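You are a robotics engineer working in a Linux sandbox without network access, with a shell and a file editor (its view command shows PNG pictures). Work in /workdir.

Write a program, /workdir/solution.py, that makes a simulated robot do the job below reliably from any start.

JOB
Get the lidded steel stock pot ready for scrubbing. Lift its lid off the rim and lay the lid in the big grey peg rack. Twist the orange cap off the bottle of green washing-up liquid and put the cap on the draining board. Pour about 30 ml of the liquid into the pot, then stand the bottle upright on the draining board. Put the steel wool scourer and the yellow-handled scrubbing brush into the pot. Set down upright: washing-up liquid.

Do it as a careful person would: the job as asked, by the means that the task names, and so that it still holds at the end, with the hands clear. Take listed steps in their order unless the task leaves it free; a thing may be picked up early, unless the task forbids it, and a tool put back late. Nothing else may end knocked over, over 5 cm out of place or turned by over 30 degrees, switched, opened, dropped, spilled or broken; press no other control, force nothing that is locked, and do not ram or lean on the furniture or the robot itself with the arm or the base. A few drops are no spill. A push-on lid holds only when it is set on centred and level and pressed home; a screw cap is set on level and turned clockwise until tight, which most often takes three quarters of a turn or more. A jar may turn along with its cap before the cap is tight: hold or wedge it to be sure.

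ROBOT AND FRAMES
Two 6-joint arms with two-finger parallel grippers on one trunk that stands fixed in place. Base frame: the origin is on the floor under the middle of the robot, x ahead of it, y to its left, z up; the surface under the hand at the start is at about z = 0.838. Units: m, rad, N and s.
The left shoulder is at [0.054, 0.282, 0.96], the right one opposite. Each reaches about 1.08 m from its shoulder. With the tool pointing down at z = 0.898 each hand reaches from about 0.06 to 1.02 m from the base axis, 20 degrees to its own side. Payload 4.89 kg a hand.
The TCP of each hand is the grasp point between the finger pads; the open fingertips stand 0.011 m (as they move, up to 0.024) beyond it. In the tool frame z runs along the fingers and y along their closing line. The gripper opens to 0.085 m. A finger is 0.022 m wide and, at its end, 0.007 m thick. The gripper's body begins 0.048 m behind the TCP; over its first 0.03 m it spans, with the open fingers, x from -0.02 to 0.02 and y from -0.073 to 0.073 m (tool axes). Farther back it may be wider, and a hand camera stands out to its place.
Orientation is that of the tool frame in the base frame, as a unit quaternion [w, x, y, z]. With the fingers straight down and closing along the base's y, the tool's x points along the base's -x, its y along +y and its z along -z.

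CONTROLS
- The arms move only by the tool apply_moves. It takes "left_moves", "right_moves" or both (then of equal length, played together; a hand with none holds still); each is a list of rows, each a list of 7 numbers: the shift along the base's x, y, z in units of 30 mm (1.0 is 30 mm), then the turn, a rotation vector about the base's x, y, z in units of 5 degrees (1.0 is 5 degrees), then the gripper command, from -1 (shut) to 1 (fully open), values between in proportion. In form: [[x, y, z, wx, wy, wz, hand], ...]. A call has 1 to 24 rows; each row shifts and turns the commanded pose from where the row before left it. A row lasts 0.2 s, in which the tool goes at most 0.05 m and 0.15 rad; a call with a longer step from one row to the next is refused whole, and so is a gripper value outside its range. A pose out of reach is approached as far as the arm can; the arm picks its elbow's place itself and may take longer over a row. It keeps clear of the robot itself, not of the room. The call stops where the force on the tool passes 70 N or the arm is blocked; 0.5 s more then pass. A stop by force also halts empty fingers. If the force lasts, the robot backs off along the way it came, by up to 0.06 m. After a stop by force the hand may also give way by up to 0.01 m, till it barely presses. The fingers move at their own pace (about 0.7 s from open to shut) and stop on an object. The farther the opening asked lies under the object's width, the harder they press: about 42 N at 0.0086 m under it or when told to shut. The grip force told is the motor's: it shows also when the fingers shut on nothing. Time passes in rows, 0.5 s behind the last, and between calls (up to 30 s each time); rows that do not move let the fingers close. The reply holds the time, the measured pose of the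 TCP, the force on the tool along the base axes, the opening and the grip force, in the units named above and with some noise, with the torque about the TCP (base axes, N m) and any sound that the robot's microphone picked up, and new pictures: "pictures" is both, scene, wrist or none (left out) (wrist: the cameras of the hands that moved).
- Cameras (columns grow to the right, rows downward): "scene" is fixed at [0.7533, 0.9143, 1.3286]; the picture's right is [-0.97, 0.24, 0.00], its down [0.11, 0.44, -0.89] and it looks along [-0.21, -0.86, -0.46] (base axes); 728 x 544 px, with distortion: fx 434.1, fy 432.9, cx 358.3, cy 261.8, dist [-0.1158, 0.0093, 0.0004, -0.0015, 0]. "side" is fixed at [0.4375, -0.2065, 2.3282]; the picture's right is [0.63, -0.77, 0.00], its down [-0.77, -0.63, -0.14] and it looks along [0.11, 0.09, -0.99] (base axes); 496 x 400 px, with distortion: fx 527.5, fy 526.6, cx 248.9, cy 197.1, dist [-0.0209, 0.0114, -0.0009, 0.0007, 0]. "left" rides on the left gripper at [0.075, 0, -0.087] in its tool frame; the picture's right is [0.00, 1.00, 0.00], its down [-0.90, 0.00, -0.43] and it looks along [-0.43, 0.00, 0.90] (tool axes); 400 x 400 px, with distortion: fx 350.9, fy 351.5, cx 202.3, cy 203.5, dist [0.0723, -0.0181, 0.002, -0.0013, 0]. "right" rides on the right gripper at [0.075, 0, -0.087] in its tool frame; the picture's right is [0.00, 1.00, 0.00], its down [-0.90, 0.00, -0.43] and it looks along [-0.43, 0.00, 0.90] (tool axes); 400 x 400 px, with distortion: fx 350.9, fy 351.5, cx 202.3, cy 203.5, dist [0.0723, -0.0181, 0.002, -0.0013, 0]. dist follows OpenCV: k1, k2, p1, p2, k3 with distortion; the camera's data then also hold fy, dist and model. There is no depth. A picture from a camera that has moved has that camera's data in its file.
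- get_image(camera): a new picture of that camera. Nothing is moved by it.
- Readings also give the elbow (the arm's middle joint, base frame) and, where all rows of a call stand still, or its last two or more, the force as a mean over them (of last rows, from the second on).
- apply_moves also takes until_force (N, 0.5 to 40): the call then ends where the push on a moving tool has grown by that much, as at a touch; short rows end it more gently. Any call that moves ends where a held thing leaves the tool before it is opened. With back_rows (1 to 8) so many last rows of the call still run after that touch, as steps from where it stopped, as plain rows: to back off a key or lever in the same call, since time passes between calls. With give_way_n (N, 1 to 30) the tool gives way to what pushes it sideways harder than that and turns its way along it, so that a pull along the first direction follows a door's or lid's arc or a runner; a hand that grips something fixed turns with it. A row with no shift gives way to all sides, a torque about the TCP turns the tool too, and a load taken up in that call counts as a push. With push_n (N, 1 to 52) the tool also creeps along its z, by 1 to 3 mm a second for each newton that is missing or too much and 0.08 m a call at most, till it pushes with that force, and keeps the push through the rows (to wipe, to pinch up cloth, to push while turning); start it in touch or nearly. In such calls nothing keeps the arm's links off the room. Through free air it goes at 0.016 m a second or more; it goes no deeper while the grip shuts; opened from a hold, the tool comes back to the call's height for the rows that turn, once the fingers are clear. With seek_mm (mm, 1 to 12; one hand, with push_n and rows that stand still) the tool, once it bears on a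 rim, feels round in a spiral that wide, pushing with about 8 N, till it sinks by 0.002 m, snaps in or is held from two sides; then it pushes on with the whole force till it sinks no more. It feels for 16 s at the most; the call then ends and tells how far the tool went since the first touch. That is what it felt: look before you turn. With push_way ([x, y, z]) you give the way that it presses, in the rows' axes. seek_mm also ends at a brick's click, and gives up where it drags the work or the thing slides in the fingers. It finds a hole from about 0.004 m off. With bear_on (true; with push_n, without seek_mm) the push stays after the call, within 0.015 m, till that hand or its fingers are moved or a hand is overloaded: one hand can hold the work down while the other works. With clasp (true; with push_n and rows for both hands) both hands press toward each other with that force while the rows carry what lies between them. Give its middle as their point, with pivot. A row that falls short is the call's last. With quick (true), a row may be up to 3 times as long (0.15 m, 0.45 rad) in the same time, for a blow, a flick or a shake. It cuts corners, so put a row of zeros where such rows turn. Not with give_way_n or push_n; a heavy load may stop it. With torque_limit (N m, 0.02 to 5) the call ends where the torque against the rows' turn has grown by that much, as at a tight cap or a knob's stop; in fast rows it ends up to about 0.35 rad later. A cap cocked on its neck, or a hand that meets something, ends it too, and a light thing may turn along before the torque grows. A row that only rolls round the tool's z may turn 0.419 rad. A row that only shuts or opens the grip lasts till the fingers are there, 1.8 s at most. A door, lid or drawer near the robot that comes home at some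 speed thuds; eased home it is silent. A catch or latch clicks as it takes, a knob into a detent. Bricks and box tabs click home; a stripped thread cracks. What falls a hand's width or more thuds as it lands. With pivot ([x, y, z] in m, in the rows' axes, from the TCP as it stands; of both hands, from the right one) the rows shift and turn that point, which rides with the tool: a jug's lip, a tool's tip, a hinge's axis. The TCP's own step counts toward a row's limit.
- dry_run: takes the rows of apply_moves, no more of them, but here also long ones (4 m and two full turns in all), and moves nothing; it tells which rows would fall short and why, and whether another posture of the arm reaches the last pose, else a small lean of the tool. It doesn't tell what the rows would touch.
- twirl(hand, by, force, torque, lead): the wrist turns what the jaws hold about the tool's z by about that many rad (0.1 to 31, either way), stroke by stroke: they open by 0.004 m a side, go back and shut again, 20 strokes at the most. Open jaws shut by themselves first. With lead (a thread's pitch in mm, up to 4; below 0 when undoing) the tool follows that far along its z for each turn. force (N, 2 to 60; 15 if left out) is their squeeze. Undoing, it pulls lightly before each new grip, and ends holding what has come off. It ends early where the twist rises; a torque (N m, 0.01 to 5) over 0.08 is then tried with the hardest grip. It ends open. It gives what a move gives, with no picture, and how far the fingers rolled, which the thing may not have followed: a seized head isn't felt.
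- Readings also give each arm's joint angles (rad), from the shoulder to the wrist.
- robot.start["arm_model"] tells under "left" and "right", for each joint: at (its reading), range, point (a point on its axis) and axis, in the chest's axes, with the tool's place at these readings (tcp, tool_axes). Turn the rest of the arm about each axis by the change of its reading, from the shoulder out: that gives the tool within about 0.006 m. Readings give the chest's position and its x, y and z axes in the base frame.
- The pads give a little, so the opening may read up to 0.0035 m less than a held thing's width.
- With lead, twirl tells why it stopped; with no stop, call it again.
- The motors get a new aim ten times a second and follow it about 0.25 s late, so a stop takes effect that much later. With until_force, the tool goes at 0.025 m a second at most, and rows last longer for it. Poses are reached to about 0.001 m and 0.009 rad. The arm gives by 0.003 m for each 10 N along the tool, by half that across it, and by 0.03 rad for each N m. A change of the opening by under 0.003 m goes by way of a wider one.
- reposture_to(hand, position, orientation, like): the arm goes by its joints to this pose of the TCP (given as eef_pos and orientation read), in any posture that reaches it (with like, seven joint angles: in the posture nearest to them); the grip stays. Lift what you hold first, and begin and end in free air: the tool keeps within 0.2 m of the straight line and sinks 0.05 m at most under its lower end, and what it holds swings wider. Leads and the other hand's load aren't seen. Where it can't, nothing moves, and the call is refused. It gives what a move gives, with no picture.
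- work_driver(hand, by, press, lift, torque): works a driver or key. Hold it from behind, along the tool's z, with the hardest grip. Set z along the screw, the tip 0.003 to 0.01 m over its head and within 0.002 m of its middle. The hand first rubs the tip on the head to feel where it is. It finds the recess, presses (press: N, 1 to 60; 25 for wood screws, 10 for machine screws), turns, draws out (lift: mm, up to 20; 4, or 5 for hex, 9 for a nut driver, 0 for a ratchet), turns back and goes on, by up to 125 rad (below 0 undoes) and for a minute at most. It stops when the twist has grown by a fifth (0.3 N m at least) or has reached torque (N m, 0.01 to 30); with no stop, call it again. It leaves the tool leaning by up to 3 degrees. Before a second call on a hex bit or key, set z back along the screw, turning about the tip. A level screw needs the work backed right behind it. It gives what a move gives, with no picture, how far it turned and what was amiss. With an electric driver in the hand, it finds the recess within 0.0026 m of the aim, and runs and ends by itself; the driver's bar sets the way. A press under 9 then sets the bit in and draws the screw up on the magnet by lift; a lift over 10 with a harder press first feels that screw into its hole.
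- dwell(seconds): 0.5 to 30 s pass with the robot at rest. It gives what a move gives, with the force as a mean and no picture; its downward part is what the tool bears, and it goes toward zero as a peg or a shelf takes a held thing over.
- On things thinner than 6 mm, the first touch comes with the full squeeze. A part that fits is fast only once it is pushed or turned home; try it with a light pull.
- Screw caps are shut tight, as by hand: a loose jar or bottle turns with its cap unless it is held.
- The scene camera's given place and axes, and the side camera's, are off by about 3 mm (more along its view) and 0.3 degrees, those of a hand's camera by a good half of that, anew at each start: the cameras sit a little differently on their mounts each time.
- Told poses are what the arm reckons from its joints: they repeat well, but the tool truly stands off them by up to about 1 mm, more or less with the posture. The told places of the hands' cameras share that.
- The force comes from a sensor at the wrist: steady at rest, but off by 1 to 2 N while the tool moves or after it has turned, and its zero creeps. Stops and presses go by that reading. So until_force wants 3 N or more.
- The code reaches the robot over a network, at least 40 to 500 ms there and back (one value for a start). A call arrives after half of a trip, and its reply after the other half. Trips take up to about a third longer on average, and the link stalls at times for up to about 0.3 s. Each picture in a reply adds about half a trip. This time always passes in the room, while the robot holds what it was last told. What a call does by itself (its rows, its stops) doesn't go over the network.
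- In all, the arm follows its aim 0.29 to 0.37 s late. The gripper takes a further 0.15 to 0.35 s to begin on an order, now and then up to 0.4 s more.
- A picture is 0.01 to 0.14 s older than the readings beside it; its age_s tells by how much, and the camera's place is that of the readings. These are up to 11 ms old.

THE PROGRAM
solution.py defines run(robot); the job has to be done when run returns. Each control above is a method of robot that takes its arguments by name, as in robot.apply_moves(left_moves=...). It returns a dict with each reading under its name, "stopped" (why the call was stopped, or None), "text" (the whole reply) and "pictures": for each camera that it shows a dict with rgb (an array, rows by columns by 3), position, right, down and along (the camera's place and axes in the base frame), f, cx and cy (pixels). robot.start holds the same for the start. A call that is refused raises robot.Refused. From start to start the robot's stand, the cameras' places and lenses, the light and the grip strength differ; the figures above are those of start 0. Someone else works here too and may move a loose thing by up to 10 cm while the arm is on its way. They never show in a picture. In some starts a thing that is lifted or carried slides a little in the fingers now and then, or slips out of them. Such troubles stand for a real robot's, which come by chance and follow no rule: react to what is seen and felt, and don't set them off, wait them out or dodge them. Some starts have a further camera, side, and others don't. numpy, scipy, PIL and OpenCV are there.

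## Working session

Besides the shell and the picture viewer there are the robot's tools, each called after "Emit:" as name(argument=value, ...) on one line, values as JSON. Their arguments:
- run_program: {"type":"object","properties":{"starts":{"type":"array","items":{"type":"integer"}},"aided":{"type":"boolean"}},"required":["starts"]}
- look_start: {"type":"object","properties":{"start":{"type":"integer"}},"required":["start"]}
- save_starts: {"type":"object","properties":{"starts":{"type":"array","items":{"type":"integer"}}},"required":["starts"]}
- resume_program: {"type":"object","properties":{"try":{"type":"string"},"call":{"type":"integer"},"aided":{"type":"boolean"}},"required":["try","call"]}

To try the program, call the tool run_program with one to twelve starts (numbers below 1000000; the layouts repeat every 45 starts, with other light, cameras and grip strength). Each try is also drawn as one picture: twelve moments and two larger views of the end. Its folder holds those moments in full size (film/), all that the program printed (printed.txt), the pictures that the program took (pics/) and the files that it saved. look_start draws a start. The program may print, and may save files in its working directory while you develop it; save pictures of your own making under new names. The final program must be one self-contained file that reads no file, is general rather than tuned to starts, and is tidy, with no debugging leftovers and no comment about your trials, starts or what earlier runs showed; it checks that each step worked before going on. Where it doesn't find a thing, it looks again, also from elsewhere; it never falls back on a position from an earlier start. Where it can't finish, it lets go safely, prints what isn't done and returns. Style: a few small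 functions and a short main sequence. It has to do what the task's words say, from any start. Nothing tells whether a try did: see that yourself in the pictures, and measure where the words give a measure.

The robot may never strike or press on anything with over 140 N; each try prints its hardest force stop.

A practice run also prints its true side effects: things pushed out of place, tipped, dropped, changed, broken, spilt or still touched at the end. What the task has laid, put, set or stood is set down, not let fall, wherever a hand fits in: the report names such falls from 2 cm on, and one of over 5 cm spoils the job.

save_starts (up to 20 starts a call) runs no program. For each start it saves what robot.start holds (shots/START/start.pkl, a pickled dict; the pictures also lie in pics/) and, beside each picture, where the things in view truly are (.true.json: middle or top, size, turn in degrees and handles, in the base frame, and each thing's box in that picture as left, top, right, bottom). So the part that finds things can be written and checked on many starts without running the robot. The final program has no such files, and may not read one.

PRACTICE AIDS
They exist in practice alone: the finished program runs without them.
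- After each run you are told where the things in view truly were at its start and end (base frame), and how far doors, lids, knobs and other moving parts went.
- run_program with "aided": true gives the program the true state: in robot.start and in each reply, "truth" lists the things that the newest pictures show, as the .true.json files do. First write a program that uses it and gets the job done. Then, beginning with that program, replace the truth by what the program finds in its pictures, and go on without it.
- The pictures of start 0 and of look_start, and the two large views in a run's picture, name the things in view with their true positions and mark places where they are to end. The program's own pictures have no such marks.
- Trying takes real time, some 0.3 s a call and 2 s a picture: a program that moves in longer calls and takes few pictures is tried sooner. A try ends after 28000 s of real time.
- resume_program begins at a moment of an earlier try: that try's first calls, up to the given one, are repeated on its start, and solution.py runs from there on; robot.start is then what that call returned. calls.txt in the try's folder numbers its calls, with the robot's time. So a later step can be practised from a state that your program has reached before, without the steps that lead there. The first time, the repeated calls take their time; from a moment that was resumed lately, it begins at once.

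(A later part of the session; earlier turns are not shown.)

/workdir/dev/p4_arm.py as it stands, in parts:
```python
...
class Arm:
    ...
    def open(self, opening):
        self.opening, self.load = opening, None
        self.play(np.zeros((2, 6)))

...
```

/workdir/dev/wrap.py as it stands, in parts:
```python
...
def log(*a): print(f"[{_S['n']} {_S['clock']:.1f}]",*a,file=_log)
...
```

Emit:
run_program(starts=[2,7,8,9,10,11,12,13,14,15], aided=true)

```text
start 2: the program ran to its end; ended at 575 s after 323 calls; force stops 0; side effects: none; picture: runs/012_start2/film.png
truly, at the start (base frame, m): stock pot lid middle [0.596, 0.363, 0.768], turned -90.0 degrees; grey peg rack top [0.634, -0.266, 0.852], turned -90.0 degrees; washing-up liquid middle [0.63, 0.06, 0.96], turned -90.0 degrees; stock pot middle [0.604, 0.367, 0.65], turned 0.0 degrees; draining board top [0.64, -0.2, 0.84], turned -90.0 degrees; steel wool scourer middle [0.8, 0.06, 0.854], turned 0.0 degrees; scrubbing brush middle [0.76, -0.367, 0.967], turned -90.0 degrees; lid middle [0.63, 0.06, 1.071], turned -90.0 degrees
truly, at the end (base frame, m): stock pot lid middle [0.608, -0.164, 0.955], turned -90.0 degrees; grey peg rack top [0.634, -0.266, 0.852], turned -90.0 degrees; washing-up liquid middle [0.629, 0.061, 0.96], turned -95.0 degrees; stock pot middle [0.605, 0.368, 0.65], turned -1.0 degrees; draining board top [0.64, -0.2, 0.84], turned -90.0 degrees; steel wool scourer middle [0.616, 0.321, 0.573], turned 2.0 degrees; stock pot top [0.61, 0.37, 0.559], turned -1.0 degrees; scrubbing brush middle [0.491, 0.224, 0.574], turned 151.0 degrees; swing spout middle [0.927, 0.458, 1.15], turned to 0.0 degrees (shut 0.0, open 125.0)
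truly, parts that move: swing spout turns from 0 (shut) to 125 (open) degrees: 0 at the start, 0 to 0 on the way, 0 at the end; soap button slides from 0 (shut) to 12 (open) mm: -0 at the start, -0 to -0 on the way, -0 at the end; spout tap lever turns from 0 (shut) to 100 (open) degrees: 0 at the start, 0 to 0 on the way, 0 at the end; cold tap lever turns from 0 (shut) to 100 (open) degrees: 100 at the start, 100 to 100 on the way, 100 at the end; sink lamp switch turns from -5 (shut) to 5 (open) degrees: 5 at the start, 5 to 5 on the way, 5 at the end; soap dispenser lid turns from 0 (shut) to 80 (open) degrees: -0 at the start, -0 to -0 on the way, -0 at the end
The bottle's level shows 29 ml poured.
Trouble: the brush is not in the fingers
Trouble: the brush is not to be seen
Trouble: the brush is not to be seen
Trouble: the brush is not to be seen
Trouble: the brush is not to be seen
Trouble: the brush is not to be seen
Trouble: the brush is not to be seen
Trouble: the brush is not to be seen
Not done: put the brush into the pot

start 7: the program ran to its end; ended at 310 s after 170 calls; force stops 0; side effects: none; picture: runs/012_start7/film.png
truly, at the start (base frame, m): stock pot lid middle [0.596, 0.413, 0.768], turned -90.0 degrees; grey peg rack top [0.634, -0.216, 0.852], turned -90.0 degrees; washing-up liquid middle [0.63, 0.11, 0.96], turned -90.0 degrees; stock pot middle [0.604, 0.417, 0.65], turned 0.0 degrees; draining board top [0.64, -0.15, 0.84], turned -90.0 degrees; steel wool scourer middle [0.8, 0.11, 0.854], turned 0.0 degrees; scrubbing brush middle [0.76, -0.317, 0.967], turned -90.0 degrees; lid middle [0.63, 0.11, 1.071], turned -90.0 degrees
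truly, at the end (base frame, m): stock pot lid middle [0.613, -0.115, 0.955], turned -91.0 degrees; grey peg rack top [0.634, -0.216, 0.852], turned -90.0 degrees; washing-up liquid middle [0.629, 0.11, 0.96], turned -91.0 degrees; stock pot middle [0.604, 0.417, 0.65], turned 0.0 degrees; draining board top [0.64, -0.15, 0.84], turned -90.0 degrees; steel wool scourer middle [0.614, 0.371, 0.573], turned 4.0 degrees; stock pot top [0.609, 0.419, 0.559], turned 0.0 degrees; scrubbing brush middle [0.618, 0.449, 0.603], turned 0.0 degrees; lid middle [0.493, 0.106, 0.853], turned 78.0 degrees; swing spout middle [0.927, 0.508, 1.15], turned to 0.0 degrees (shut 0.0, open 125.0); spout tap lever middle [0.978, 0.609, 1.037], turned to 0.0 degrees (shut 0.0, open 100.0); cold tap lever middle [0.967, 0.617, 0.91], turned to 100.0 degrees (shut 0.0, open 100.0); soap button middle [0.966, 0.506, 1.203], slid to -0.0 (shut 0.0, open 0.012)
truly, parts that move: swing spout turns from 0 (shut) to 125 (open) degrees: 0 at the start, 0 to 0 on the way, 0 at the end; soap button slides from 0 (shut) to 12 (open) mm: -0 at the start, -0 to -0 on the way, -0 at the end; spout tap lever turns from 0 (shut) to 100 (open) degrees: 0 at the start, 0 to 0 on the way, 0 at the end; cold tap lever turns from 0 (shut) to 100 (open) degrees: 100 at the start, 100 to 100 on the way, 100 at the end; sink lamp switch turns from -5 (shut) to 5 (open) degrees: 5 at the start, 5 to 5 on the way, 5 at the end
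The bottle's level shows 29 ml poured.
The pot is ready for scrubbing.

start 8: the program ran to its end; ended at 316 s after 169 calls; force stops 0; side effects: none; picture: runs/012_start8/film.png
truly, at the start (base frame, m): stock pot lid middle [0.596, 0.363, 0.768], turned -90.0 degrees; grey peg rack top [0.634, -0.266, 0.852], turned -90.0 degrees; washing-up liquid middle [0.63, 0.06, 0.96], turned -90.0 degrees; stock pot middle [0.604, 0.367, 0.65], turned 0.0 degrees; draining board top [0.64, -0.2, 0.84], turned -90.0 degrees; steel wool scourer middle [0.8, 0.06, 0.854], turned 0.0 degrees; scrubbing brush middle [0.76, -0.367, 0.967], turned -90.0 degrees; lid middle [0.63, 0.06, 1.071], turned -90.0 degrees; grey peg rack middle [0.634, -0.266, 0.891], turned -90.0 degrees
truly, at the end (base frame, m): stock pot lid middle [0.605, -0.165, 0.955], turned -90.0 degrees; grey peg rack top [0.634, -0.266, 0.852], turned -90.0 degrees; washing-up liquid middle [0.632, 0.06, 0.96], turned -89.0 degrees; stock pot middle [0.604, 0.367, 0.65], turned 0.0 degrees; draining board top [0.64, -0.2, 0.84], turned -90.0 degrees; steel wool scourer middle [0.616, 0.32, 0.573], turned 0.0 degrees; stock pot top [0.609, 0.369, 0.559], turned 0.0 degrees; scrubbing brush middle [0.618, 0.4, 0.603], turned 0.0 degrees; lid middle [0.484, 0.053, 0.853], turned 90.0 degrees; swing spout middle [0.927, 0.458, 1.15], turned to 0.0 degrees (shut 0.0, open 125.0); spout tap lever middle [0.978, 0.559, 1.037], turned to 0.0 degrees (shut 0.0, open 100.0); cold tap lever middle [0.967, 0.567, 0.91], turned to 100.0 degrees (shut 0.0, open 100.0); soap button middle [0.966, 0.456, 1.203], slid to -0.0 (shut 0.0, open 0.012); worn yellow sponge middle [0.982, 0.176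, 0.862]
truly, parts that move: swing spout turns from 0 (shut) to 125 (open) degrees: 0 at the start, 0 to 0 on the way, 0 at the end; soap button slides from 0 (shut) to 12 (open) mm: -0 at the start, -0 to -0 on the way, -0 at the end; spout tap lever turns from 0 (shut) to 100 (open) degrees: 0 at the start, 0 to 0 on the way, 0 at the end; cold tap lever turns from 0 (shut) to 100 (open) degrees: 100 at the start, 100 to 100 on the way, 100 at the end; sink lamp switch turns from -5 (shut) to 5 (open) degrees: 5 at the start, 5 to 5 on the way, 5 at the end
The bottle's level shows 30 ml poured.
The pot is ready for scrubbing.

start 9: the program ran to its end; ended at 403 s after 238 calls; force stops 0; side effects: none; picture: runs/012_start9/film.png
truly, at the start (base frame, m): stock pot lid middle [0.596, 0.313, 0.768], turned -90.0 degrees; grey peg rack top [0.634, -0.316, 0.852], turned -90.0 degrees; washing-up liquid middle [0.63, 0.01, 0.96], turned -90.0 degrees; stock pot middle [0.604, 0.317, 0.65], turned 0.0 degrees; draining board top [0.64, -0.25, 0.84], turned -90.0 degrees; steel wool scourer middle [0.8, 0.01, 0.854], turned 0.0 degrees; scrubbing brush middle [0.76, -0.417, 0.967], turned -90.0 degrees; lid middle [0.63, 0.01, 1.071], turned -90.0 degrees
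truly, at the end (base frame, m): stock pot lid middle [0.61, -0.214, 0.955], turned -90.0 degrees; grey peg rack top [0.634, -0.316, 0.852], turned -90.0 degrees; washing-up liquid middle [0.637, 0.01, 0.96], turned -87.0 degrees; stock pot middle [0.604, 0.317, 0.65], turned 0.0 degrees; draining board top [0.64, -0.25, 0.84], turned -90.0 degrees; steel wool scourer middle [0.8, 0.01, 0.854], turned 0.0 degrees; stock pot top [0.609, 0.32, 0.559], turned 0.0 degrees; scrubbing brush middle [0.423, 0.029, 0.882], turned -89.0 degrees; swing spout middle [0.927, 0.408, 1.15], turned to 0.0 degrees (shut 0.0, open 125.0)
truly, parts that move: swing spout turns from 0 (shut) to 125 (open) degrees: 0 at the start, 0 to 0 on the way, 0 at the end; soap button slides from 0 (shut) to 12 (open) mm: -0 at the start, -0 to -0 on the way, -0 at the end; spout tap lever turns from 0 (shut) to 100 (open) degrees: 0 at the start, 0 to 0 on the way, 0 at the end; cold tap lever turns from 0 (shut) to 100 (open) degrees: 100 at the start, 100 to 100 on the way, 100 at the end; sink lamp switch turns from -5 (shut) to 5 (open) degrees: 5 at the start, 5 to 5 on the way, 5 at the end; soap dispenser lid turns from 0 (shut) to 80 (open) degrees: -0 at the start, -0 to -0 on the way, -0 at the end
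The bottle's level shows 30 ml poured.
Trouble: the left hand fell short: out of reach
Trouble: the scourer is not to be seen
Trouble: the left hand fell short: out of reach
Trouble: the scourer is not to be seen
Trouble: the left hand fell short: out of reach
Trouble: the scourer is not to be seen
Trouble: the left hand fell short: out of reach
Trouble: the scourer is not to be seen
Not done: put the scourer into the pot; put the brush into the pot

start 10: the program ran to its end; ended at 370 s after 201 calls; force stops 0; side effects: none; picture: runs/012_start10/film.png
truly, at the start (base frame, m): stock pot lid middle [0.596, 0.413, 0.768], turned -90.0 degrees; grey peg rack top [0.634, -0.216, 0.852], turned -90.0 degrees; washing-up liquid middle [0.63, 0.11, 0.96], turned -90.0 degrees; stock pot middle [0.604, 0.417, 0.65], turned 0.0 degrees; draining board top [0.64, -0.15, 0.84], turned -90.0 degrees; steel wool scourer middle [0.8, 0.11, 0.854], turned 0.0 degrees; scrubbing brush middle [0.76, -0.317, 0.967], turned -90.0 degrees; lid middle [0.63, 0.11, 1.071], turned -90.0 degrees
truly, at the end (base frame, m): stock pot lid middle [0.601, -0.108, 0.955], turned -90.0 degrees; grey peg rack top [0.634, -0.216, 0.852], turned -90.0 degrees; washing-up liquid middle [0.625, 0.164, 0.96], turned -85.0 degrees; stock pot middle [0.604, 0.417, 0.65], turned 0.0 degrees; draining board top [0.64, -0.15, 0.84], turned -90.0 degrees; steel wool scourer middle [0.619, 0.369, 0.573], turned -1.0 degrees; stock pot top [0.609, 0.419, 0.559], turned 0.0 degrees; scrubbing brush middle [0.619, 0.448, 0.603], turned 1.0 degrees; lid middle [0.487, 0.106, 0.853], turned 88.0 degrees; swing spout middle [0.927, 0.508, 1.15], turned to 0.0 degrees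 (shut 0.0, open 125.0); spout tap lever middle [0.978, 0.609, 1.037], turned to 0.0 degrees (shut 0.0, open 100.0); soap button middle [0.966, 0.506, 1.203], slid to -0.0 (shut 0.0, open 0.012); cold tap lever middle [0.967, 0.617, 0.91], turned to 100.0 degrees (shut 0.0, open 100.0); worn yellow sponge middle [0.982, 0.226, 0.862]
truly, parts that move: swing spout turns from 0 (shut) to 125 (open) degrees: 0 at the start, 0 to 0 on the way, 0 at the end; soap button slides from 0 (shut) to 12 (open) mm: -0 at the start, -0 to -0 on the way, -0 at the end; spout tap lever turns from 0 (shut) to 100 (open) degrees: 0 at the start, 0 to 0 on the way, 0 at the end; cold tap lever turns from 0 (shut) to 100 (open) degrees: 100 at the start, 100 to 100 on the way, 100 at the end; sink lamp switch turns from -5 (shut) to 5 (open) degrees: 5 at the start, 5 to 5 on the way, 5 at the end
Trouble: the bottle is not in the fingers
The bottle's level shows 2 ml poured.
The bottle's level shows 31 ml poured.
The pot is ready for scrubbing.

start 11: the program ran to its end; ended at 342 s after 173 calls; force stops 0; side effects: none; picture: runs/012_start11/film.png
truly, at the start (base frame, m): stock pot lid middle [0.596, 0.363, 0.768], turned -90.0 degrees; grey peg rack top [0.634, -0.266, 0.852], turned -90.0 degrees; washing-up liquid middle [0.63, 0.06, 0.96], turned -90.0 degrees; stock pot middle [0.604, 0.367, 0.65], turned 0.0 degrees; draining board top [0.64, -0.2, 0.84], turned -90.0 degrees; steel wool scourer middle [0.8, 0.06, 0.854], turned 0.0 degrees; scrubbing brush middle [0.76, -0.367, 0.967], turned -90.0 degrees; lid middle [0.63, 0.06, 1.071], turned -90.0 degrees; grey peg rack middle [0.634, -0.266, 0.891], turned -90.0 degrees
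truly, at the end (base frame, m): stock pot lid middle [0.605, -0.161, 0.955], turned -90.0 degrees; grey peg rack top [0.634, -0.266, 0.852], turned -90.0 degrees; washing-up liquid middle [0.63, 0.059, 0.96], turned -91.0 degrees; stock pot middle [0.604, 0.367, 0.65], turned 0.0 degrees; draining board top [0.64, -0.2, 0.84], turned -90.0 degrees; steel wool scourer middle [0.618, 0.323, 0.573], turned 3.0 degrees; stock pot top [0.609, 0.37, 0.559], turned 0.0 degrees; scrubbing brush middle [0.618, 0.399, 0.603], turned 0.0 degrees; lid middle [0.485, 0.056, 0.853], turned 90.0 degrees; swing spout middle [0.927, 0.458, 1.15], turned to 0.0 degrees (shut 0.0, open 125.0); spout tap lever middle [0.978, 0.559, 1.037], turned to 0.0 degrees (shut 0.0, open 100.0); soap button middle [0.966, 0.456, 1.203], slid to -0.0 (shut 0.0, open 0.012); cold tap lever middle [0.967, 0.567, 0.91], turned to 100.0 degrees (shut 0.0, open 100.0)
truly, parts that move: swing spout turns from 0 (shut) to 125 (open) degrees: 0 at the start, 0 to 0 on the way, 0 at the end; soap button slides from 0 (shut) to 12 (open) mm: -0 at the start, -0 to -0 on the way, -0 at the end; spout tap lever turns from 0 (shut) to 100 (open) degrees: 0 at the start, 0 to 0 on the way, 0 at the end; cold tap lever turns from 0 (shut) to 100 (open) degrees: 100 at the start, 100 to 100 on the way, 100 at the end; sink lamp switch turns from -5 (shut) to 5 (open) degrees: 5 at the start, 5 to 5 on the way, 5 at the end
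The bottle's level shows 30 ml poured.
The pot is ready for scrubbing.

start 12: the program ran to its end; ended at 413 s after 238 calls; force stops 0; side effects: none; picture: runs/012_start12/film.png
truly, at the start (base frame, m): stock pot lid middle [0.596, 0.313, 0.768], turned -90.0 degrees; grey peg rack top [0.634, -0.316, 0.852], turned -90.0 degrees; washing-up liquid middle [0.63, 0.01, 0.96], turned -90.0 degrees; stock pot middle [0.604, 0.317, 0.65], turned 0.0 degrees; draining board top [0.64, -0.25, 0.84], turned -90.0 degrees; steel wool scourer middle [0.8, 0.01, 0.854], turned 0.0 degrees; scrubbing brush middle [0.76, -0.417, 0.967], turned -90.0 degrees; lid middle [0.63, 0.01, 1.071], turned -90.0 degrees
truly, at the end (base frame, m): stock pot lid middle [0.611, -0.205, 0.955], turned -89.0 degrees; washing-up liquid middle [0.63, 0.011, 0.96], turned -91.0 degrees; stock pot middle [0.604, 0.317, 0.65], turned 0.0 degrees; draining board top [0.64, -0.25, 0.84], turned -90.0 degrees; steel wool scourer middle [0.8, 0.01, 0.854], turned 0.0 degrees; stock pot top [0.609, 0.32, 0.559], turned 0.0 degrees; scrubbing brush middle [0.418, 0.03, 0.882], turned -89.0 degrees; swing spout middle [0.927, 0.408, 1.15], turned to 0.0 degrees (shut 0.0, open 125.0)
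truly, parts that move: swing spout turns from 0 (shut) to 125 (open) degrees: 0 at the start, 0 to 0 on the way, 0 at the end; soap button slides from 0 (shut) to 12 (open) mm: -0 at the start, -0 to -0 on the way, -0 at the end; spout tap lever turns from 0 (shut) to 100 (open) degrees: 0 at the start, 0 to 0 on the way, 0 at the end; cold tap lever turns from 0 (shut) to 100 (open) degrees: 100 at the start, 100 to 100 on the way, 100 at the end; sink lamp switch turns from -5 (shut) to 5 (open) degrees: 5 at the start, 5 to 5 on the way, 5 at the end; soap dispenser lid turns from 0 (shut) to 80 (open) degrees: -0 at the start, -0 to -0 on the way, -0 at the end
The bottle's level shows 31 ml poured.
Trouble: the left hand fell short: out of reach
Trouble: the scourer is not to be seen
Trouble: the left hand fell short: out of reach
Trouble: the scourer is not to be seen
Trouble: the left hand fell short: out of reach
Trouble: the scourer is not to be seen
Trouble: the left hand fell short: out of reach
Trouble: the scourer is not to be seen
Not done: put the scourer into the pot; put the brush into the pot

start 13: the program ran to its end; ended at 314 s after 169 calls; force stops 0; side effects: none; picture: runs/012_start13/film.png
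truly, at the start (base frame, m): stock pot lid middle [0.596, 0.413, 0.768], turned -90.0 degrees; grey peg rack top [0.634, -0.216, 0.852], turned -90.0 degrees; washing-up liquid middle [0.63, 0.11, 0.96], turned -90.0 degrees; stock pot middle [0.604, 0.417, 0.65], turned 0.0 degrees; draining board top [0.64, -0.15, 0.84], turned -90.0 degrees; steel wool scourer middle [0.8, 0.11, 0.854], turned 0.0 degrees; scrubbing brush middle [0.76, -0.317, 0.967], turned -90.0 degrees; lid middle [0.63, 0.11, 1.071], turned -90.0 degrees; grey peg rack middle [0.634, -0.216, 0.891], turned -90.0 degrees
truly, at the end (base frame, m): stock pot lid middle [0.612, -0.11, 0.955], turned -90.0 degrees; grey peg rack top [0.634, -0.216, 0.852], turned -90.0 degrees; washing-up liquid middle [0.627, 0.108, 0.96], turned -91.0 degrees; stock pot middle [0.604, 0.417, 0.65], turned 0.0 degrees; draining board top [0.64, -0.15, 0.84], turned -90.0 degrees; steel wool scourer middle [0.619, 0.372, 0.573], turned 2.0 degrees; stock pot top [0.609, 0.419, 0.559], turned 0.0 degrees; scrubbing brush middle [0.618, 0.45, 0.603], turned 0.0 degrees; lid middle [0.494, 0.109, 0.853], turned 90.0 degrees; swing spout middle [0.927, 0.508, 1.15], turned to 0.0 degrees (shut 0.0, open 125.0); spout tap lever middle [0.978, 0.609, 1.037], turned to 0.0 degrees (shut 0.0, open 100.0); soap button middle [0.966, 0.506, 1.203], slid to -0.0 (shut 0.0, open 0.012); cold tap lever middle [0.967, 0.617, 0.91], turned to 100.0 degrees (shut 0.0, open 100.0)
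truly, parts that move: swing spout turns from 0 (shut) to 125 (open) degrees: 0 at the start, 0 to 0 on the way, 0 at the end; soap button slides from 0 (shut) to 12 (open) mm: -0 at the start, -0 to -0 on the way, -0 at the end; spout tap lever turns from 0 (shut) to 100 (open) degrees: 0 at the start, 0 to 0 on the way, 0 at the end; cold tap lever turns from 0 (shut) to 100 (open) degrees: 100 at the start, 100 to 100 on the way, 100 at the end; sink lamp switch turns from -5 (shut) to 5 (open) degrees: 5 at the start, 5 to 5 on the way, 5 at the end
The bottle's level shows 30 ml poured.
The pot is ready for scrubbing.

start 14: the program ran to its end; ended at 347 s after 168 calls; force stops 0; side effects: none; picture: runs/012_start14/film.png
truly, at the start (base frame, m): stock pot lid middle [0.596, 0.363, 0.768], turned -90.0 degrees; grey peg rack top [0.634, -0.266, 0.852], turned -90.0 degrees; washing-up liquid middle [0.63, 0.06, 0.96], turned -90.0 degrees; stock pot middle [0.604, 0.367, 0.65], turned 0.0 degrees; draining board top [0.64, -0.2, 0.84], turned -90.0 degrees; steel wool scourer middle [0.8, 0.06, 0.854], turned 0.0 degrees; scrubbing brush middle [0.76, -0.367, 0.967], turned -90.0 degrees; lid middle [0.63, 0.06, 1.071], turned -90.0 degrees
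truly, at the end (base frame, m): stock pot lid middle [0.605, -0.164, 0.955], turned -90.0 degrees; washing-up liquid middle [0.628, 0.059, 0.96], turned -92.0 degrees; stock pot middle [0.604, 0.367, 0.65], turned 0.0 degrees; draining board top [0.64, -0.2, 0.84], turned -90.0 degrees; steel wool scourer middle [0.618, 0.32, 0.573], turned 5.0 degrees; stock pot top [0.609, 0.37, 0.559], turned 0.0 degrees; scrubbing brush middle [0.618, 0.399, 0.603], turned 1.0 degrees; lid middle [0.485, 0.055, 0.853], turned 90.0 degrees; swing spout middle [0.927, 0.458, 1.15], turned to 0.0 degrees (shut 0.0, open 125.0); soap button middle [0.966, 0.456, 1.203], slid to -0.0 (shut 0.0, open 0.012); spout tap lever middle [0.978, 0.559, 1.037], turned to 0.0 degrees (shut 0.0, open 100.0); cold tap lever middle [0.967, 0.567, 0.91], turned to 100.0 degrees (shut 0.0, open 100.0)
truly, parts that move: swing spout turns from 0 (shut) to 125 (open) degrees: 0 at the start, 0 to 0 on the way, 0 at the end; soap button slides from 0 (shut) to 12 (open) mm: -0 at the start, -0 to -0 on the way, -0 at the end; spout tap lever turns from 0 (shut) to 100 (open) degrees: 0 at the start, 0 to 0 on the way, 0 at the end; cold tap lever turns from 0 (shut) to 100 (open) degrees: 100 at the start, 100 to 100 on the way, 100 at the end; sink lamp switch turns from -5 (shut) to 5 (open) degrees: 5 at the start, 5 to 5 on the way, 5 at the end
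The bottle's level shows 31 ml poured.
The pot is ready for scrubbing.

start 15: the program ran to its end; ended at 463 s after 234 calls; force stops 0; side effects: none; picture: runs/012_start15/film.png
truly, at the start (base frame, m): stock pot lid middle [0.596, 0.313, 0.768], turned -90.0 degrees; grey peg rack top [0.634, -0.316, 0.852], turned -90.0 degrees; washing-up liquid middle [0.63, 0.01, 0.96], turned -90.0 degrees; stock pot middle [0.604, 0.317, 0.65], turned 0.0 degrees; draining board top [0.64, -0.25, 0.84], turned -90.0 degrees; steel wool scourer middle [0.8, 0.01, 0.854], turned 0.0 degrees; scrubbing brush middle [0.76, -0.417, 0.967], turned -90.0 degrees; lid middle [0.63, 0.01, 1.071], turned -90.0 degrees
truly, at the end (base frame, m): stock pot lid middle [0.609, -0.213, 0.955], turned -90.0 degrees; grey peg rack top [0.634, -0.316, 0.852], turned -90.0 degrees; washing-up liquid middle [0.627, 0.01, 0.96], turned -92.0 degrees; stock pot middle [0.604, 0.317, 0.65], turned 0.0 degrees; draining board top [0.64, -0.25, 0.84], turned -90.0 degrees; steel wool scourer middle [0.8, 0.01, 0.854], turned 0.0 degrees; stock pot top [0.609, 0.32, 0.559], turned 0.0 degrees; scrubbing brush middle [0.421, 0.029, 0.882], turned -89.0 degrees; swing spout middle [0.927, 0.408, 1.15], turned to 0.0 degrees (shut 0.0, open 125.0)
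truly, parts that move: swing spout turns from 0 (shut) to 125 (open) degrees: 0 at the start, 0 to 0 on the way, 0 at the end; soap button slides from 0 (shut) to 12 (open) mm: -0 at the start, -0 to -0 on the way, -0 at the end; spout tap lever turns from 0 (shut) to 100 (open) degrees: 0 at the start, 0 to 0 on the way, 0 at the end; cold tap lever turns from 0 (shut) to 100 (open) degrees: 100 at the start, 100 to 100 on the way, 100 at the end; sink lamp switch turns from -5 (shut) to 5 (open) degrees: 5 at the start, 5 to 5 on the way, 5 at the end; soap dispenser lid turns from 0 (shut) to 80 (open) degrees: -0 at the start, -0 to -0 on the way, -0 at the end
The bottle's level shows 31 ml poured.
Trouble: the left hand fell short: out of reach
Trouble: the scourer is not to be seen
Trouble: the left hand fell short: out of reach
Trouble: the scourer is not to be seen
Trouble: the left hand fell short: out of reach
Trouble: the scourer is not to be seen
Trouble: the left hand fell short: out of reach
Trouble: the scourer is not to be seen
Not done: put the scourer into the pot; put the brush into the pot
```

```bash
cd /workdir/runs; L=/workdir/dev/lg; $L 012_start2 fetch_brush put_scourer | grep -v ' mv ' | sed -n 4,30p;  $L 012_start2 put_brush end | sed -n 7,28p; echo; $L 012_start10 remove_cap fetch_brush | grep -n -B14 -A8 TROUBLE; echo; $L 012_start9 put_scourer end | sed -n 5,14p
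```

```text
[94 185.0] FIND brush ok 0.95 [ 0.7604 -0.3565  1.    ] yaw -91.7 tilt 0.0
[97 193.0]   TRUE scrubbing brush [0.747, -0.366, 0.978] -90.0 1
[98 195.0]   TRUE scrubbing brush [0.689, -0.367, 1.007] -90.0 1
[99 197.2]   TRUE scrubbing brush [0.516, -0.365, 1.007] -89.0 1
[100 201.2]   TRUE scrubbing brush [0.407, 0.083, 1.007] -89.0 24
[101 203.0]   TRUE scrubbing brush [0.408, 0.083, 0.912] -90.0 25
[102 203.0] FIND brush ok 0.95 [0.4167 0.0932 0.9453] yaw -98.3 tilt 22.3
[103 204.5]   TRUE scrubbing brush [0.437, 0.079, 0.902] -89.0 24
[104 206.4]   TRUE scrubbing brush [0.437, 0.079, 0.89] -89.0 24
[105 208.0]   TRUE scrubbing brush [0.435, 0.079, 0.885] -93.0 8
[106 210.5]   TRUE scrubbing brush [0.428, 0.08, 0.882] -94.0 0
[111 217.7] FIND brush ok 0.95 [0.4274 0.0903 0.915 ] yaw -95.7 tilt 0.0
[113 223.7] ===== put_scourer real 407
[150 299.3] mv l [0.4175, 0.0872, 1.048] F [2.7, -3.5, -0.2] gap 0.0605  
[151 299.3] FIND brush ok 0.84 [0.427  0.0922 0.915 ] yaw -94.3 tilt 0.0
[152 301.2] mv l [0.4268, 0.0922, 0.9579] F [2.7, -3.8, 0.2] gap 0.0605  
[153 301.2] FIND brush ok 0.93 [0.427 0.092 0.915] yaw -94.1 tilt 0.0
[154 305.0] mv l [0.4266, 0.0926, 0.9135] F [0.3, 0.2, 0.0] gap 0.0605  
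[155 307.2] mv l [0.4267, 0.0926, 0.9137] F [0.6, 0.0, 0.3] gap 0.0256  
[156 308.7]   TRUE scrubbing brush [0.426, 0.08, 0.921] -94.0 1
[156 308.7] mv l [0.4263, 0.0927, 0.953] F [0.2, 0.1, -2.1] gap 0.0256  
[157 311.0]   TRUE scrubbing brush [0.491, 0.224, 0.574] 151.0 106
[157 311.0] mv l [0.4864, 0.2527, 0.9833] F [0.3, -0.4, -0.3] gap 0.0 STOP  5 (left hand): the held thing left the tool NOTE heard: thud
[157 311.0] TROUBLE the brush is not in the fingers
[158 312.7] dwell l [0.4864, 0.2527, 0.9832] F [0.4, -0.1, -0.4] gap 0.0  
[159 313.8] mv r [0.3194, -0.3297, 1.1998] F [0.3, 2.0, -3.2] gap 0.0451  
[160 315.4] dwell l [0.4864, 0.2527, 0.9832] F [0.1, -0.3, -0.3] gap 0.0  
[161 317.9] mv l [0.4864, 0.2527, 0.9832] F [0.3, -0.3, -0.1] gap 0.0605  
[162 323.3] mv l [0.4859, 0.2527, 1.0733] F [-0.4, 0.2, -0.7] gap 0.0605  
[163 324.6] mv l [0.4859, 0.2527, 1.1296] F [0.0, 0.1, -0.7] gap 0.0605  
[164 327.8] mv l [0.5009, 0.3405, 1.2199] F [-3.3, 3.7, -0.9] gap 0.0605  
[165 329.5] mv l [0.5966, 0.3635, 1.1295] F [-3.9, 4.3, -0.2] gap 0.0605  
[166 331.1] mv l [0.5972, 0.3636, 1.0022] F [-3.3, 4.1, -0.2] gap 0.0605  
[167 331.1] FIND brush MISS -1.00 [0.6018 0.3664 0.6412] yaw -0.1 tilt 2.9
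[168 333.0] mv l [0.597, 0.3637, 1.1296] F [-3.8, 4.2, -0.7] gap 0.0605  

50-[66 135.1] mv l [0.6276, 0.2694, 1.1298] F [-0.6, 0.0, -0.6] gap 0.0851  
51-[67 136.6] mv l [0.6276, 0.2687, 0.9854] F [-0.9, -0.3, -0.5] gap 0.0851  
52-[68 136.6] FIND bottle ok 0.75 [0.6265 0.1173 0.84  ] yaw 0.0 tilt 0.0
53-[69 137.8] mv l [0.6267, 0.2679, 0.9849] F [-1.1, 0.2, -0.8] gap 0.0851  
54-[70 137.8] FIND bottle ok 0.75 [0.6267 0.1179 0.84  ] yaw 0.0 tilt 0.0
55-[71 137.8] LEVEL 0.1132
56-[72 139.5] mv l [0.6257, 0.1912, 0.921] F [-0.3, -0.1, -0.3] gap 0.0851  
57-[73 143.8] mv l [0.6284, 0.1227, 0.9236] F [-0.3, 0.2, 0.0] gap 0.0851  
58-[74 146.3] mv l [0.6285, 0.1228, 0.9234] F [-0.5, -0.2, -0.1] gap 0.0536  
59-[75 148.1]   TRUE washing-up liquid [0.628, 0.109, 0.966] -92.0 1
60-[75 148.1] mv l [0.6282, 0.1231, 0.9632] F [-0.4, -1.0, -5.3] gap 0.0553  
61-[76 148.1] FIND pot's rim ok 0.49 [0.5945 0.4221 0.7508] yaw 0.0 tilt 3.1
62-[77 150.6]   TRUE washing-up liquid [0.626, 0.164, 0.96] -82.0 4
63-[77 150.6] mv l [0.6111, 0.3237, 0.9938] F [0.0, -1.0, -0.3] gap 0.0 STOP  8 (left hand): the held thing left the tool 
64:[77 150.6] TROUBLE the bottle is not in the fingers
65-[78 152.2] dwell l [0.6106, 0.3246, 0.992] F [-0.3, -0.5, -0.2] gap 0.0  
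66-[79 153.1] mv r [0.3203, -0.3297, 1.2002] F [0.7, -0.2, -0.9] gap 0.05  
67-[80 154.7] dwell l [0.6106, 0.3245, 0.992] F [0.0, 0.2, -0.2] gap 0.0  
68-[81 156.8] mv l [0.6109, 0.3234, 0.9921] F [-0.3, -0.4, -0.1] gap 0.0848  
69-[82 162.1] mv l [0.6108, 0.4088, 1.022] F [-0.4, -0.7, -0.4] gap 0.0848  
70-[83 163.3] mv l [0.6107, 0.4087, 1.1298] F [0.1, 0.0, 0.1] gap 0.0848  
71-[84 167.0] mv l [0.4999, 0.3403, 1.2194] F [0.4, 2.4, 1.2] gap 0.0848  
72-[85 170.7] mv l [0.6272, 0.2676, 1.13] F [0.1, 0.3, 0.2] gap 0.0848  

[117 211.7] FIND open pot ok 0.80 [0.5989 0.3163 0.746 ] yaw -0.1 tilt 3.2
[118 215.2] mv l [0.599, 0.3162, 0.9953] F [1.3, -2.0, -4.2] gap 0.0852  
[119 216.7] mv l [0.5989, 0.3161, 1.1299] F [1.5, -2.3, -4.9] gap 0.0852  
[120 218.8] mv l [0.7163, 0.0677, 1.1357] F [0.2, -1.9, -4.5] gap 0.0852  
[120 218.8] TROUBLE the left hand fell short: out of reach
[121 220.4] dwell l [0.7165, 0.0687, 1.1352] F [1.3, -2.1, -4.6] gap 0.0852  
[122 221.3] mv r [0.3202, -0.3302, 1.1997] F [-0.7, 2.2, -1.0] gap 0.0451  
[123 222.8] dwell l [0.7165, 0.0686, 1.1352] F [1.4, -2.6, -4.5] gap 0.0852  
[124 225.5] mv l [0.4994, 0.3406, 1.2203] F [0.5, -2.6, -4.7] gap 0.0852  
[125 227.0] mv l [0.5991, 0.3158, 1.1298] F [0.7, -2.2, -4.5] gap 0.0852  
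```

```bash
cd /workdir/dev; cat > slides.py <<'E'
import re,sys,glob,numpy as np
for f in sorted(glob.glob(f'/workdir/runs/{sys.argv[1]}*/log.txt')):
    W={};held={};out=[]
    for l in open(f):
        m=re.match(r'\[(\d+) ([\d.]+)\]\s+TRUE (.*) \[(.*)\] (\S+) (\S+)',l)
        if m: W[m[3]]=(np.array(eval(m[4])),float(m[5]),float(m[6]));continue
        m=re.match(r'\[(\d+) ([\d.]+)\] mv (\w) \[(.*?)\].* gap ([\d.-]+)',l)
        if not m: continue
        h,p,g,t=m[3],np.array(eval(m[4])),float(m[5]),float(m[2])
        if h in held:
            n,d0,a0,g0,t0,z0=held[h];d=np.linalg.norm(W[n][0]-p);a=W[n][2]
            if g>g0+.008: del held[h];continue
            if abs(d-d0)>.004 or (abs(a-a0)>3.5 and (n!='washing-up liquid' or max(a,a0)<40)) or abs(g-g0)>.002:
                out.append(f'{n[-6:]}/{h}#{m[1]} +{t-t0:.0f}s dz{p[2]-z0:.2f} d{(d-d0)*1e3:+.0f} a{a0:.0f}>{a:.0f} g{(g-g0)*1e3:+.0f}')
            held[h]=(n,d,a,g,t0,z0)
            if g<.005: del held[h]
        else:
            for n,w in(('stock pot lid',.0408),('washing-up liquid',.054),('lid',.0324),('scrubbing brush',.023),('steel wool scourer',.064)):
                if n in W and np.linalg.norm(W[n][0]-p)<.05 and abs(g-w)<.0035: held[h]=(n,np.linalg.norm(W[n][0]-p),W[n][2],g,t,p[2])
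    print(f.split('/')[-2],' | '.join(out))
E
python slides.py 01[12]; grep -h NOTE ../runs/012*/log.txt | grep -v twirl | sed 's/.*NOTE//' | sort | uniq -c; for t in rack "lid " "lid's" bottle cap "open pot" "pot's" brush scourer; do echo -n "$t: "; grep -h "FIND $t" ../runs/012*/log.txt | sed -E 's/.*(ok|MISS) (\S+).*/\1\2/' | sort | uniq -c | awk '{printf "%s×%s ",$2,$1}'; echo; done
```

```text
011_start1 ot lid/l#18 +11s dz0.32 d+2 a5>9 g-0 | courer/l#145 +9s dz0.14 d-1 a0>4 g+0
011_start2 liquid/l#75 +3s dz0.04 d-32 a0>1 g+2 | courer/l#145 +8s dz0.15 d+0 a2>6 g+0
011_start3 
012_start10 liquid/l#75 +2s dz0.04 d-24 a0>1 g+2 | liquid/l#77 +4s dz0.07 d+150 a1>4 g-55
012_start11 
012_start12 ot lid/l#17 +9s dz0.40 d+2 a3>7 g-0 | lid/r#49 +14s dz-0.18 d-4 a1>0 g+0
012_start13 
012_start14 
012_start15 
012_start2 liquid/l#78 +8s dz0.05 d-6 a0>0 g-1 |  brush/r#100 +9s dz0.04 d-0 a1>24 g-3 |  brush/l#157 +4s dz0.07 d+376 a1>106 g-26
012_start7  brush/r#99 +5s dz0.04 d-2 a1>23 g-4
012_start8 
012_start9 
      1  heard: thud
rack: ok0.60×2 ok0.61×1 ok0.67×3 ok0.68×3 ok0.69×1 
lid : ok0.59×1 ok0.60×2 ok0.61×3 ok0.62×2 ok0.63×4 ok0.64×2 ok0.65×5 ok0.66×3 ok0.67×1 ok0.68×3 ok0.69×3 ok0.71×1 
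lid's: ok0.72×1 ok0.75×1 ok0.76×2 ok0.77×2 ok0.78×3 ok0.80×1 
bottle: ok0.73×2 ok0.74×14 ok0.75×39 ok0.76×8 ok0.77×1 
cap: ok0.90×1 ok0.91×3 ok0.92×2 ok0.93×2 ok0.94×1 ok0.95×1 ok0.96×9 ok0.97×11 
open pot: ok0.78×1 ok0.79×5 ok0.80×8 ok0.81×5 ok0.82×7 ok0.83×5 ok0.84×5 ok0.85×1 ok0.86×2 ok0.87×1 
pot's: MISS0.43×1 MISS0.44×2 MISS0.45×1 ok0.46×1 ok0.47×2 ok0.48×1 ok0.49×2 ok0.50×1 ok0.51×2 ok0.53×2 ok0.54×1 ok0.56×1 ok0.58×1 ok0.60×1 ok0.61×2 ok0.65×2 ok0.67×1 
brush: MISS-1.00×19 MISS0.55×1 MISS0.56×2 MISS0.65×2 MISS0.68×1 MISS0.74×1 MISS0.75×2 ok0.83×1 ok0.84×1 ok0.85×1 ok0.86×4 ok0.91×1 ok0.92×8 ok0.93×9 ok0.94×20 ok0.95×15 ok0.96×1 ok0.97×9 
scourer: MISS0.25×7 MISS0.26×7 MISS0.27×7 MISS0.28×7 MISS0.29×4 MISS0.30×2 MISS0.31×2 MISS0.32×3 MISS0.33×3 MISS0.34×2 MISS0.35×4 ok0.69×1 ok0.71×3 ok0.72×3 ok0.73×1 ok0.74×2 ok0.75×5 ok0.76×9 ok0.77×2 ok0.78×1 ok0.79×1 ok0.80×1 ok0.81×1 ok0.82×1 
```

```bash
cd /workdir/runs; L=/workdir/dev/lg; for r in 011_start2 012_start2 012_start13; do $L $r pour fetch_brush | sed -n '/LEVEL/,$p' | sed -n 3,16p; echo; done; $L 012_start10 pour fetch_brush | grep -A22 'TROUBLE' | grep -v ' mv '; $L 012_start7 fetch_brush put_sc | sed -n 10,34p; grep -h "FIND brush MISS0\|FIND brush MISS 0" 012*/log.txt | cut -c1-90
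```

```text
[73 154.2] mv l [0.6287, 0.0686, 0.9216] F [-0.2, -0.1, -0.3] gap 0.0848  
[74 156.4] mv l [0.6284, 0.0684, 0.9217] F [0.8, -0.7, -0.4] gap 0.0536  
[75 159.0]   TRUE washing-up liquid [0.629, 0.061, 0.963] -92.0 1
[75 159.0] mv l [0.6286, 0.0682, 0.961] F [0.0, -0.8, -5.3] gap 0.0552  
[76 159.0] FIND pot's rim ok 0.61 [0.6006 0.3634 0.7518] yaw 0.0 tilt 2.9
[77 162.1]   TRUE washing-up liquid [0.597, 0.356, 1.003] -92.0 2
[77 162.1] mv l [0.5968, 0.3635, 1.0021] F [0.3, -0.8, -5.0] gap 0.0552  
[78 163.1] mv l [0.5977, 0.3636, 1.0014] F [0.1, -0.9, -4.9] gap 0.0552  
[79 165.8]   TRUE washing-up liquid [0.628, 0.061, 0.973] -92.0 1
[79 165.8] mv l [0.6275, 0.0681, 0.9716] F [0.0, -0.2, -4.6] gap 0.0552  
[80 167.6]   TRUE washing-up liquid [0.628, 0.061, 0.961] -92.0 1
[80 167.6] mv l [0.6283, 0.0685, 0.9591] F [0.6, -0.4, -3.4] gap 0.0552 STOP  6 (left hand): TOUCH
[81 169.2] mv l [0.6282, 0.0684, 0.9592] F [0.0, -0.7, -0.3] gap 0.0851  
[82 170.9] mv l [0.628, 0.143, 0.9874] F [-0.1, -0.9, -0.1] gap 0.0851  

[72 154.5] mv l [0.6276, 0.0692, 0.9217] F [-0.1, -0.2, -0.5] gap 0.0848  
[73 156.7] mv l [0.6277, 0.0691, 0.9219] F [0.4, -0.8, -0.3] gap 0.0536  
[74 158.2]   TRUE washing-up liquid [0.628, 0.06, 0.999] -91.0 0
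[74 158.2] mv l [0.6275, 0.069, 0.9609] F [-0.5, -0.9, -5.3] gap 0.0536  
[75 158.2] FIND pot's rim ok 0.61 [0.6008 0.3632 0.7515] yaw -0.1 tilt 2.9
[76 161.2]   TRUE washing-up liquid [0.598, 0.355, 1.04] -92.0 0
[76 161.2] mv l [0.5976, 0.3639, 1.0023] F [-0.1, -0.8, -4.9] gap 0.0536  
[77 162.2] mv l [0.5983, 0.363, 1.0017] F [0.0, -0.7, -4.6] gap 0.0536  
[78 164.7]   TRUE washing-up liquid [0.627, 0.061, 1.004] -95.0 0
[78 164.7] mv l [0.6268, 0.0694, 0.9724] F [0.2, -0.4, -4.9] gap 0.0531  
[79 168.0]   TRUE washing-up liquid [0.629, 0.061, 0.96] -95.0 0
[79 168.0] mv l [0.6293, 0.0696, 0.929] F [-0.2, -0.5, -3.1] gap 0.0531 STOP  13 (left hand): TOUCH
[80 169.9] mv l [0.6293, 0.0696, 0.929] F [-0.2, -0.6, 0.1] gap 0.0851  
[81 171.6] mv l [0.6285, 0.1448, 0.9564] F [-0.1, -0.7, 0.0] gap 0.0851  

[73 146.6] mv l [0.6268, 0.116, 0.9225] F [-0.1, -0.6, -0.1] gap 0.0847  
[74 148.7]   TRUE washing-up liquid [0.627, 0.109, 0.96] -91.0 0
[74 148.7] mv l [0.6269, 0.1159, 0.9227] F [-0.1, -0.7, 0.0] gap 0.0532  
[75 150.0]   TRUE washing-up liquid [0.627, 0.109, 1.0] -91.0 0
[75 150.0] mv l [0.6269, 0.1157, 0.9621] F [0.2, -0.4, -5.5] gap 0.0532  
[76 150.0] FIND pot's rim MISS 0.44 [0.5875 0.4259 0.7497] yaw -0.1 tilt 2.6
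[77 152.7]   TRUE washing-up liquid [0.598, 0.408, 1.041] -92.0 0
[77 152.7] mv l [0.5976, 0.414, 1.0039] F [0.2, -1.3, -4.7] gap 0.0532  
[78 153.6] mv l [0.5972, 0.4129, 1.0025] F [-0.2, -0.9, -5.0] gap 0.0532  
[79 155.9]   TRUE washing-up liquid [0.627, 0.111, 1.01] -92.0 0
[79 155.9] mv l [0.6267, 0.1168, 0.9722] F [0.1, -0.8, -4.6] gap 0.0532  
[80 159.4]   TRUE washing-up liquid [0.627, 0.109, 0.96] -91.0 0
[80 159.4] mv l [0.6272, 0.1149, 0.9227] F [0.1, -0.5, -3.1] gap 0.0532 STOP  15 (left hand): TOUCH
[81 160.9] mv l [0.6264, 0.1154, 0.9231] F [-0.7, -0.5, -0.2] gap 0.0851  

[77 150.6] TROUBLE the bottle is not in the fingers
[78 152.2] dwell l [0.6106, 0.3246, 0.992] F [-0.3, -0.5, -0.2] gap 0.0  
[80 154.7] dwell l [0.6106, 0.3245, 0.992] F [0.0, 0.2, -0.2] gap 0.0  
[87 172.2] FIND bottle ok 0.77 [0.6228 0.177  0.84  ] yaw 0.0 tilt 0.0
[89 173.6] FIND bottle ok 0.76 [0.6227 0.1753 0.84  ] yaw 0.0 tilt 0.0
[90 173.6] LEVEL 0.1125
[94 180.7] FIND open pot ok 0.82 [0.6016 0.4114 0.7517] yaw -0.0 tilt 3.1
[98 189.6] FIND bottle ok 0.76 [0.6231 0.1751 0.84  ] yaw 0.0 tilt 0.0
[96 172.1] mv r [0.7521, -0.3069, 1.0042] F [0.2, 0.3, 4.1] gap 0.0215  
[97 173.2]   TRUE scrubbing brush [0.746, -0.317, 0.977] -90.0 0
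[97 173.2] mv r [0.7399, -0.3073, 1.0144] F [0.5, 0.5, -1.6] gap 0.0215  
[98 175.1]   TRUE scrubbing brush [0.689, -0.316, 1.007] -90.0 1
[98 175.1] mv r [0.6819, -0.3067, 1.0436] F [0.5, 0.4, -1.5] gap 0.0215  
[99 176.9]   TRUE scrubbing brush [0.513, -0.317, 1.01] -90.0 23
[99 176.9] mv r [0.5174, -0.307, 1.0447] F [0.7, -0.2, -1.1] gap 0.0175  
[100 180.7]   TRUE scrubbing brush [0.411, 0.127, 1.01] -89.0 23
[100 180.7] mv r [0.4166, 0.1366, 1.0453] F [0.1, -0.3, -1.2] gap 0.0175  
[101 182.2]   TRUE scrubbing brush [0.411, 0.127, 0.911] -89.0 23
[101 182.2] mv r [0.4163, 0.1365, 0.9464] F [0.1, 0.1, -1.2] gap 0.0175  
[102 182.2] FIND brush ok 0.97 [0.4244 0.1372 0.9369] yaw -89.0 tilt 22.8
[103 183.3]   TRUE scrubbing brush [0.437, 0.126, 0.91] -89.0 24
[103 183.3] mv r [0.442, 0.1348, 0.9448] F [0.2, -0.1, -1.4] gap 0.0175  
[104 185.3]   TRUE scrubbing brush [0.437, 0.126, 0.89] -89.0 24
[104 185.3] mv r [0.4421, 0.1354, 0.9248] F [0.6, 0.2, 0.8] gap 0.0175 STOP  7 (right hand): TOUCH
[105 186.8]   TRUE scrubbing brush [0.434, 0.126, 0.885] -97.0 8
[105 186.8] mv r [0.4421, 0.1353, 0.9246] F [-0.2, -0.1, -1.0] gap 0.0347  
[106 188.8]   TRUE scrubbing brush [0.427, 0.126, 0.882] -96.0 0
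[106 188.8] mv r [0.4173, 0.1365, 0.9182] F [0.2, -0.1, 0.2] gap 0.0343  
[107 190.2] mv r [0.4167, 0.1359, 0.9182] F [0.2, -0.1, -0.2] gap 0.0455  
[108 193.5] mv r [0.3743, 0.1367, 0.9429] F [0.1, -0.2, 0.0] gap 0.0455  
[109 194.3] mv r [0.3466, 0.1361, 0.957] F [-0.5, -0.1, -0.7] gap 0.0455  
[110 195.2] mv r [0.3482, 0.137, 0.9576] F [-0.3, -0.1, -0.2] gap 0.0455  
[111 195.2] FIND brush ok 0.93 [0.423  0.1362 0.915 ] yaw -98.6 tilt 0.0
[193 372.1] FIND brush MISS 0.65 [0.4931 0.2142 0.915 ] yaw -143.9 tilt 0.0 cpu 0.3
[197 377.0] FIND brush MISS 0.74 [0.4208 0.2446 0.915 ] yaw -87.5 tilt 0.0 cpu 0.6
[201 382.2] FIND brush MISS 0.56 [0.4515 0.2484 0.915 ] yaw -60.9 tilt 0.0 cpu 0.2
[239 445.1] FIND brush MISS 0.65 [0.4047 0.2152 0.915 ] yaw -39.9 tilt 0.0 cpu 0.3
[243 450.1] FIND brush MISS 0.75 [0.4197 0.2451 0.915 ] yaw -87.1 tilt 0.0 cpu 0.5
[247 455.0] FIND brush MISS 0.56 [0.449  0.2489 0.915 ] yaw -58.9 tilt 0.0 cpu 0.2
[285 516.7] FIND brush MISS 0.68 [0.4043 0.2161 0.915 ] yaw -40.7 tilt 0.0 cpu 0.3
[289 521.2] FIND brush MISS 0.75 [0.4203 0.2452 0.915 ] yaw -87.5 tilt 0.0 cpu 0.7
[293 526.3] FIND brush MISS 0.55 [0.448  0.2488 0.915 ] yaw -59.0 tilt 0.0 cpu 0.2
```

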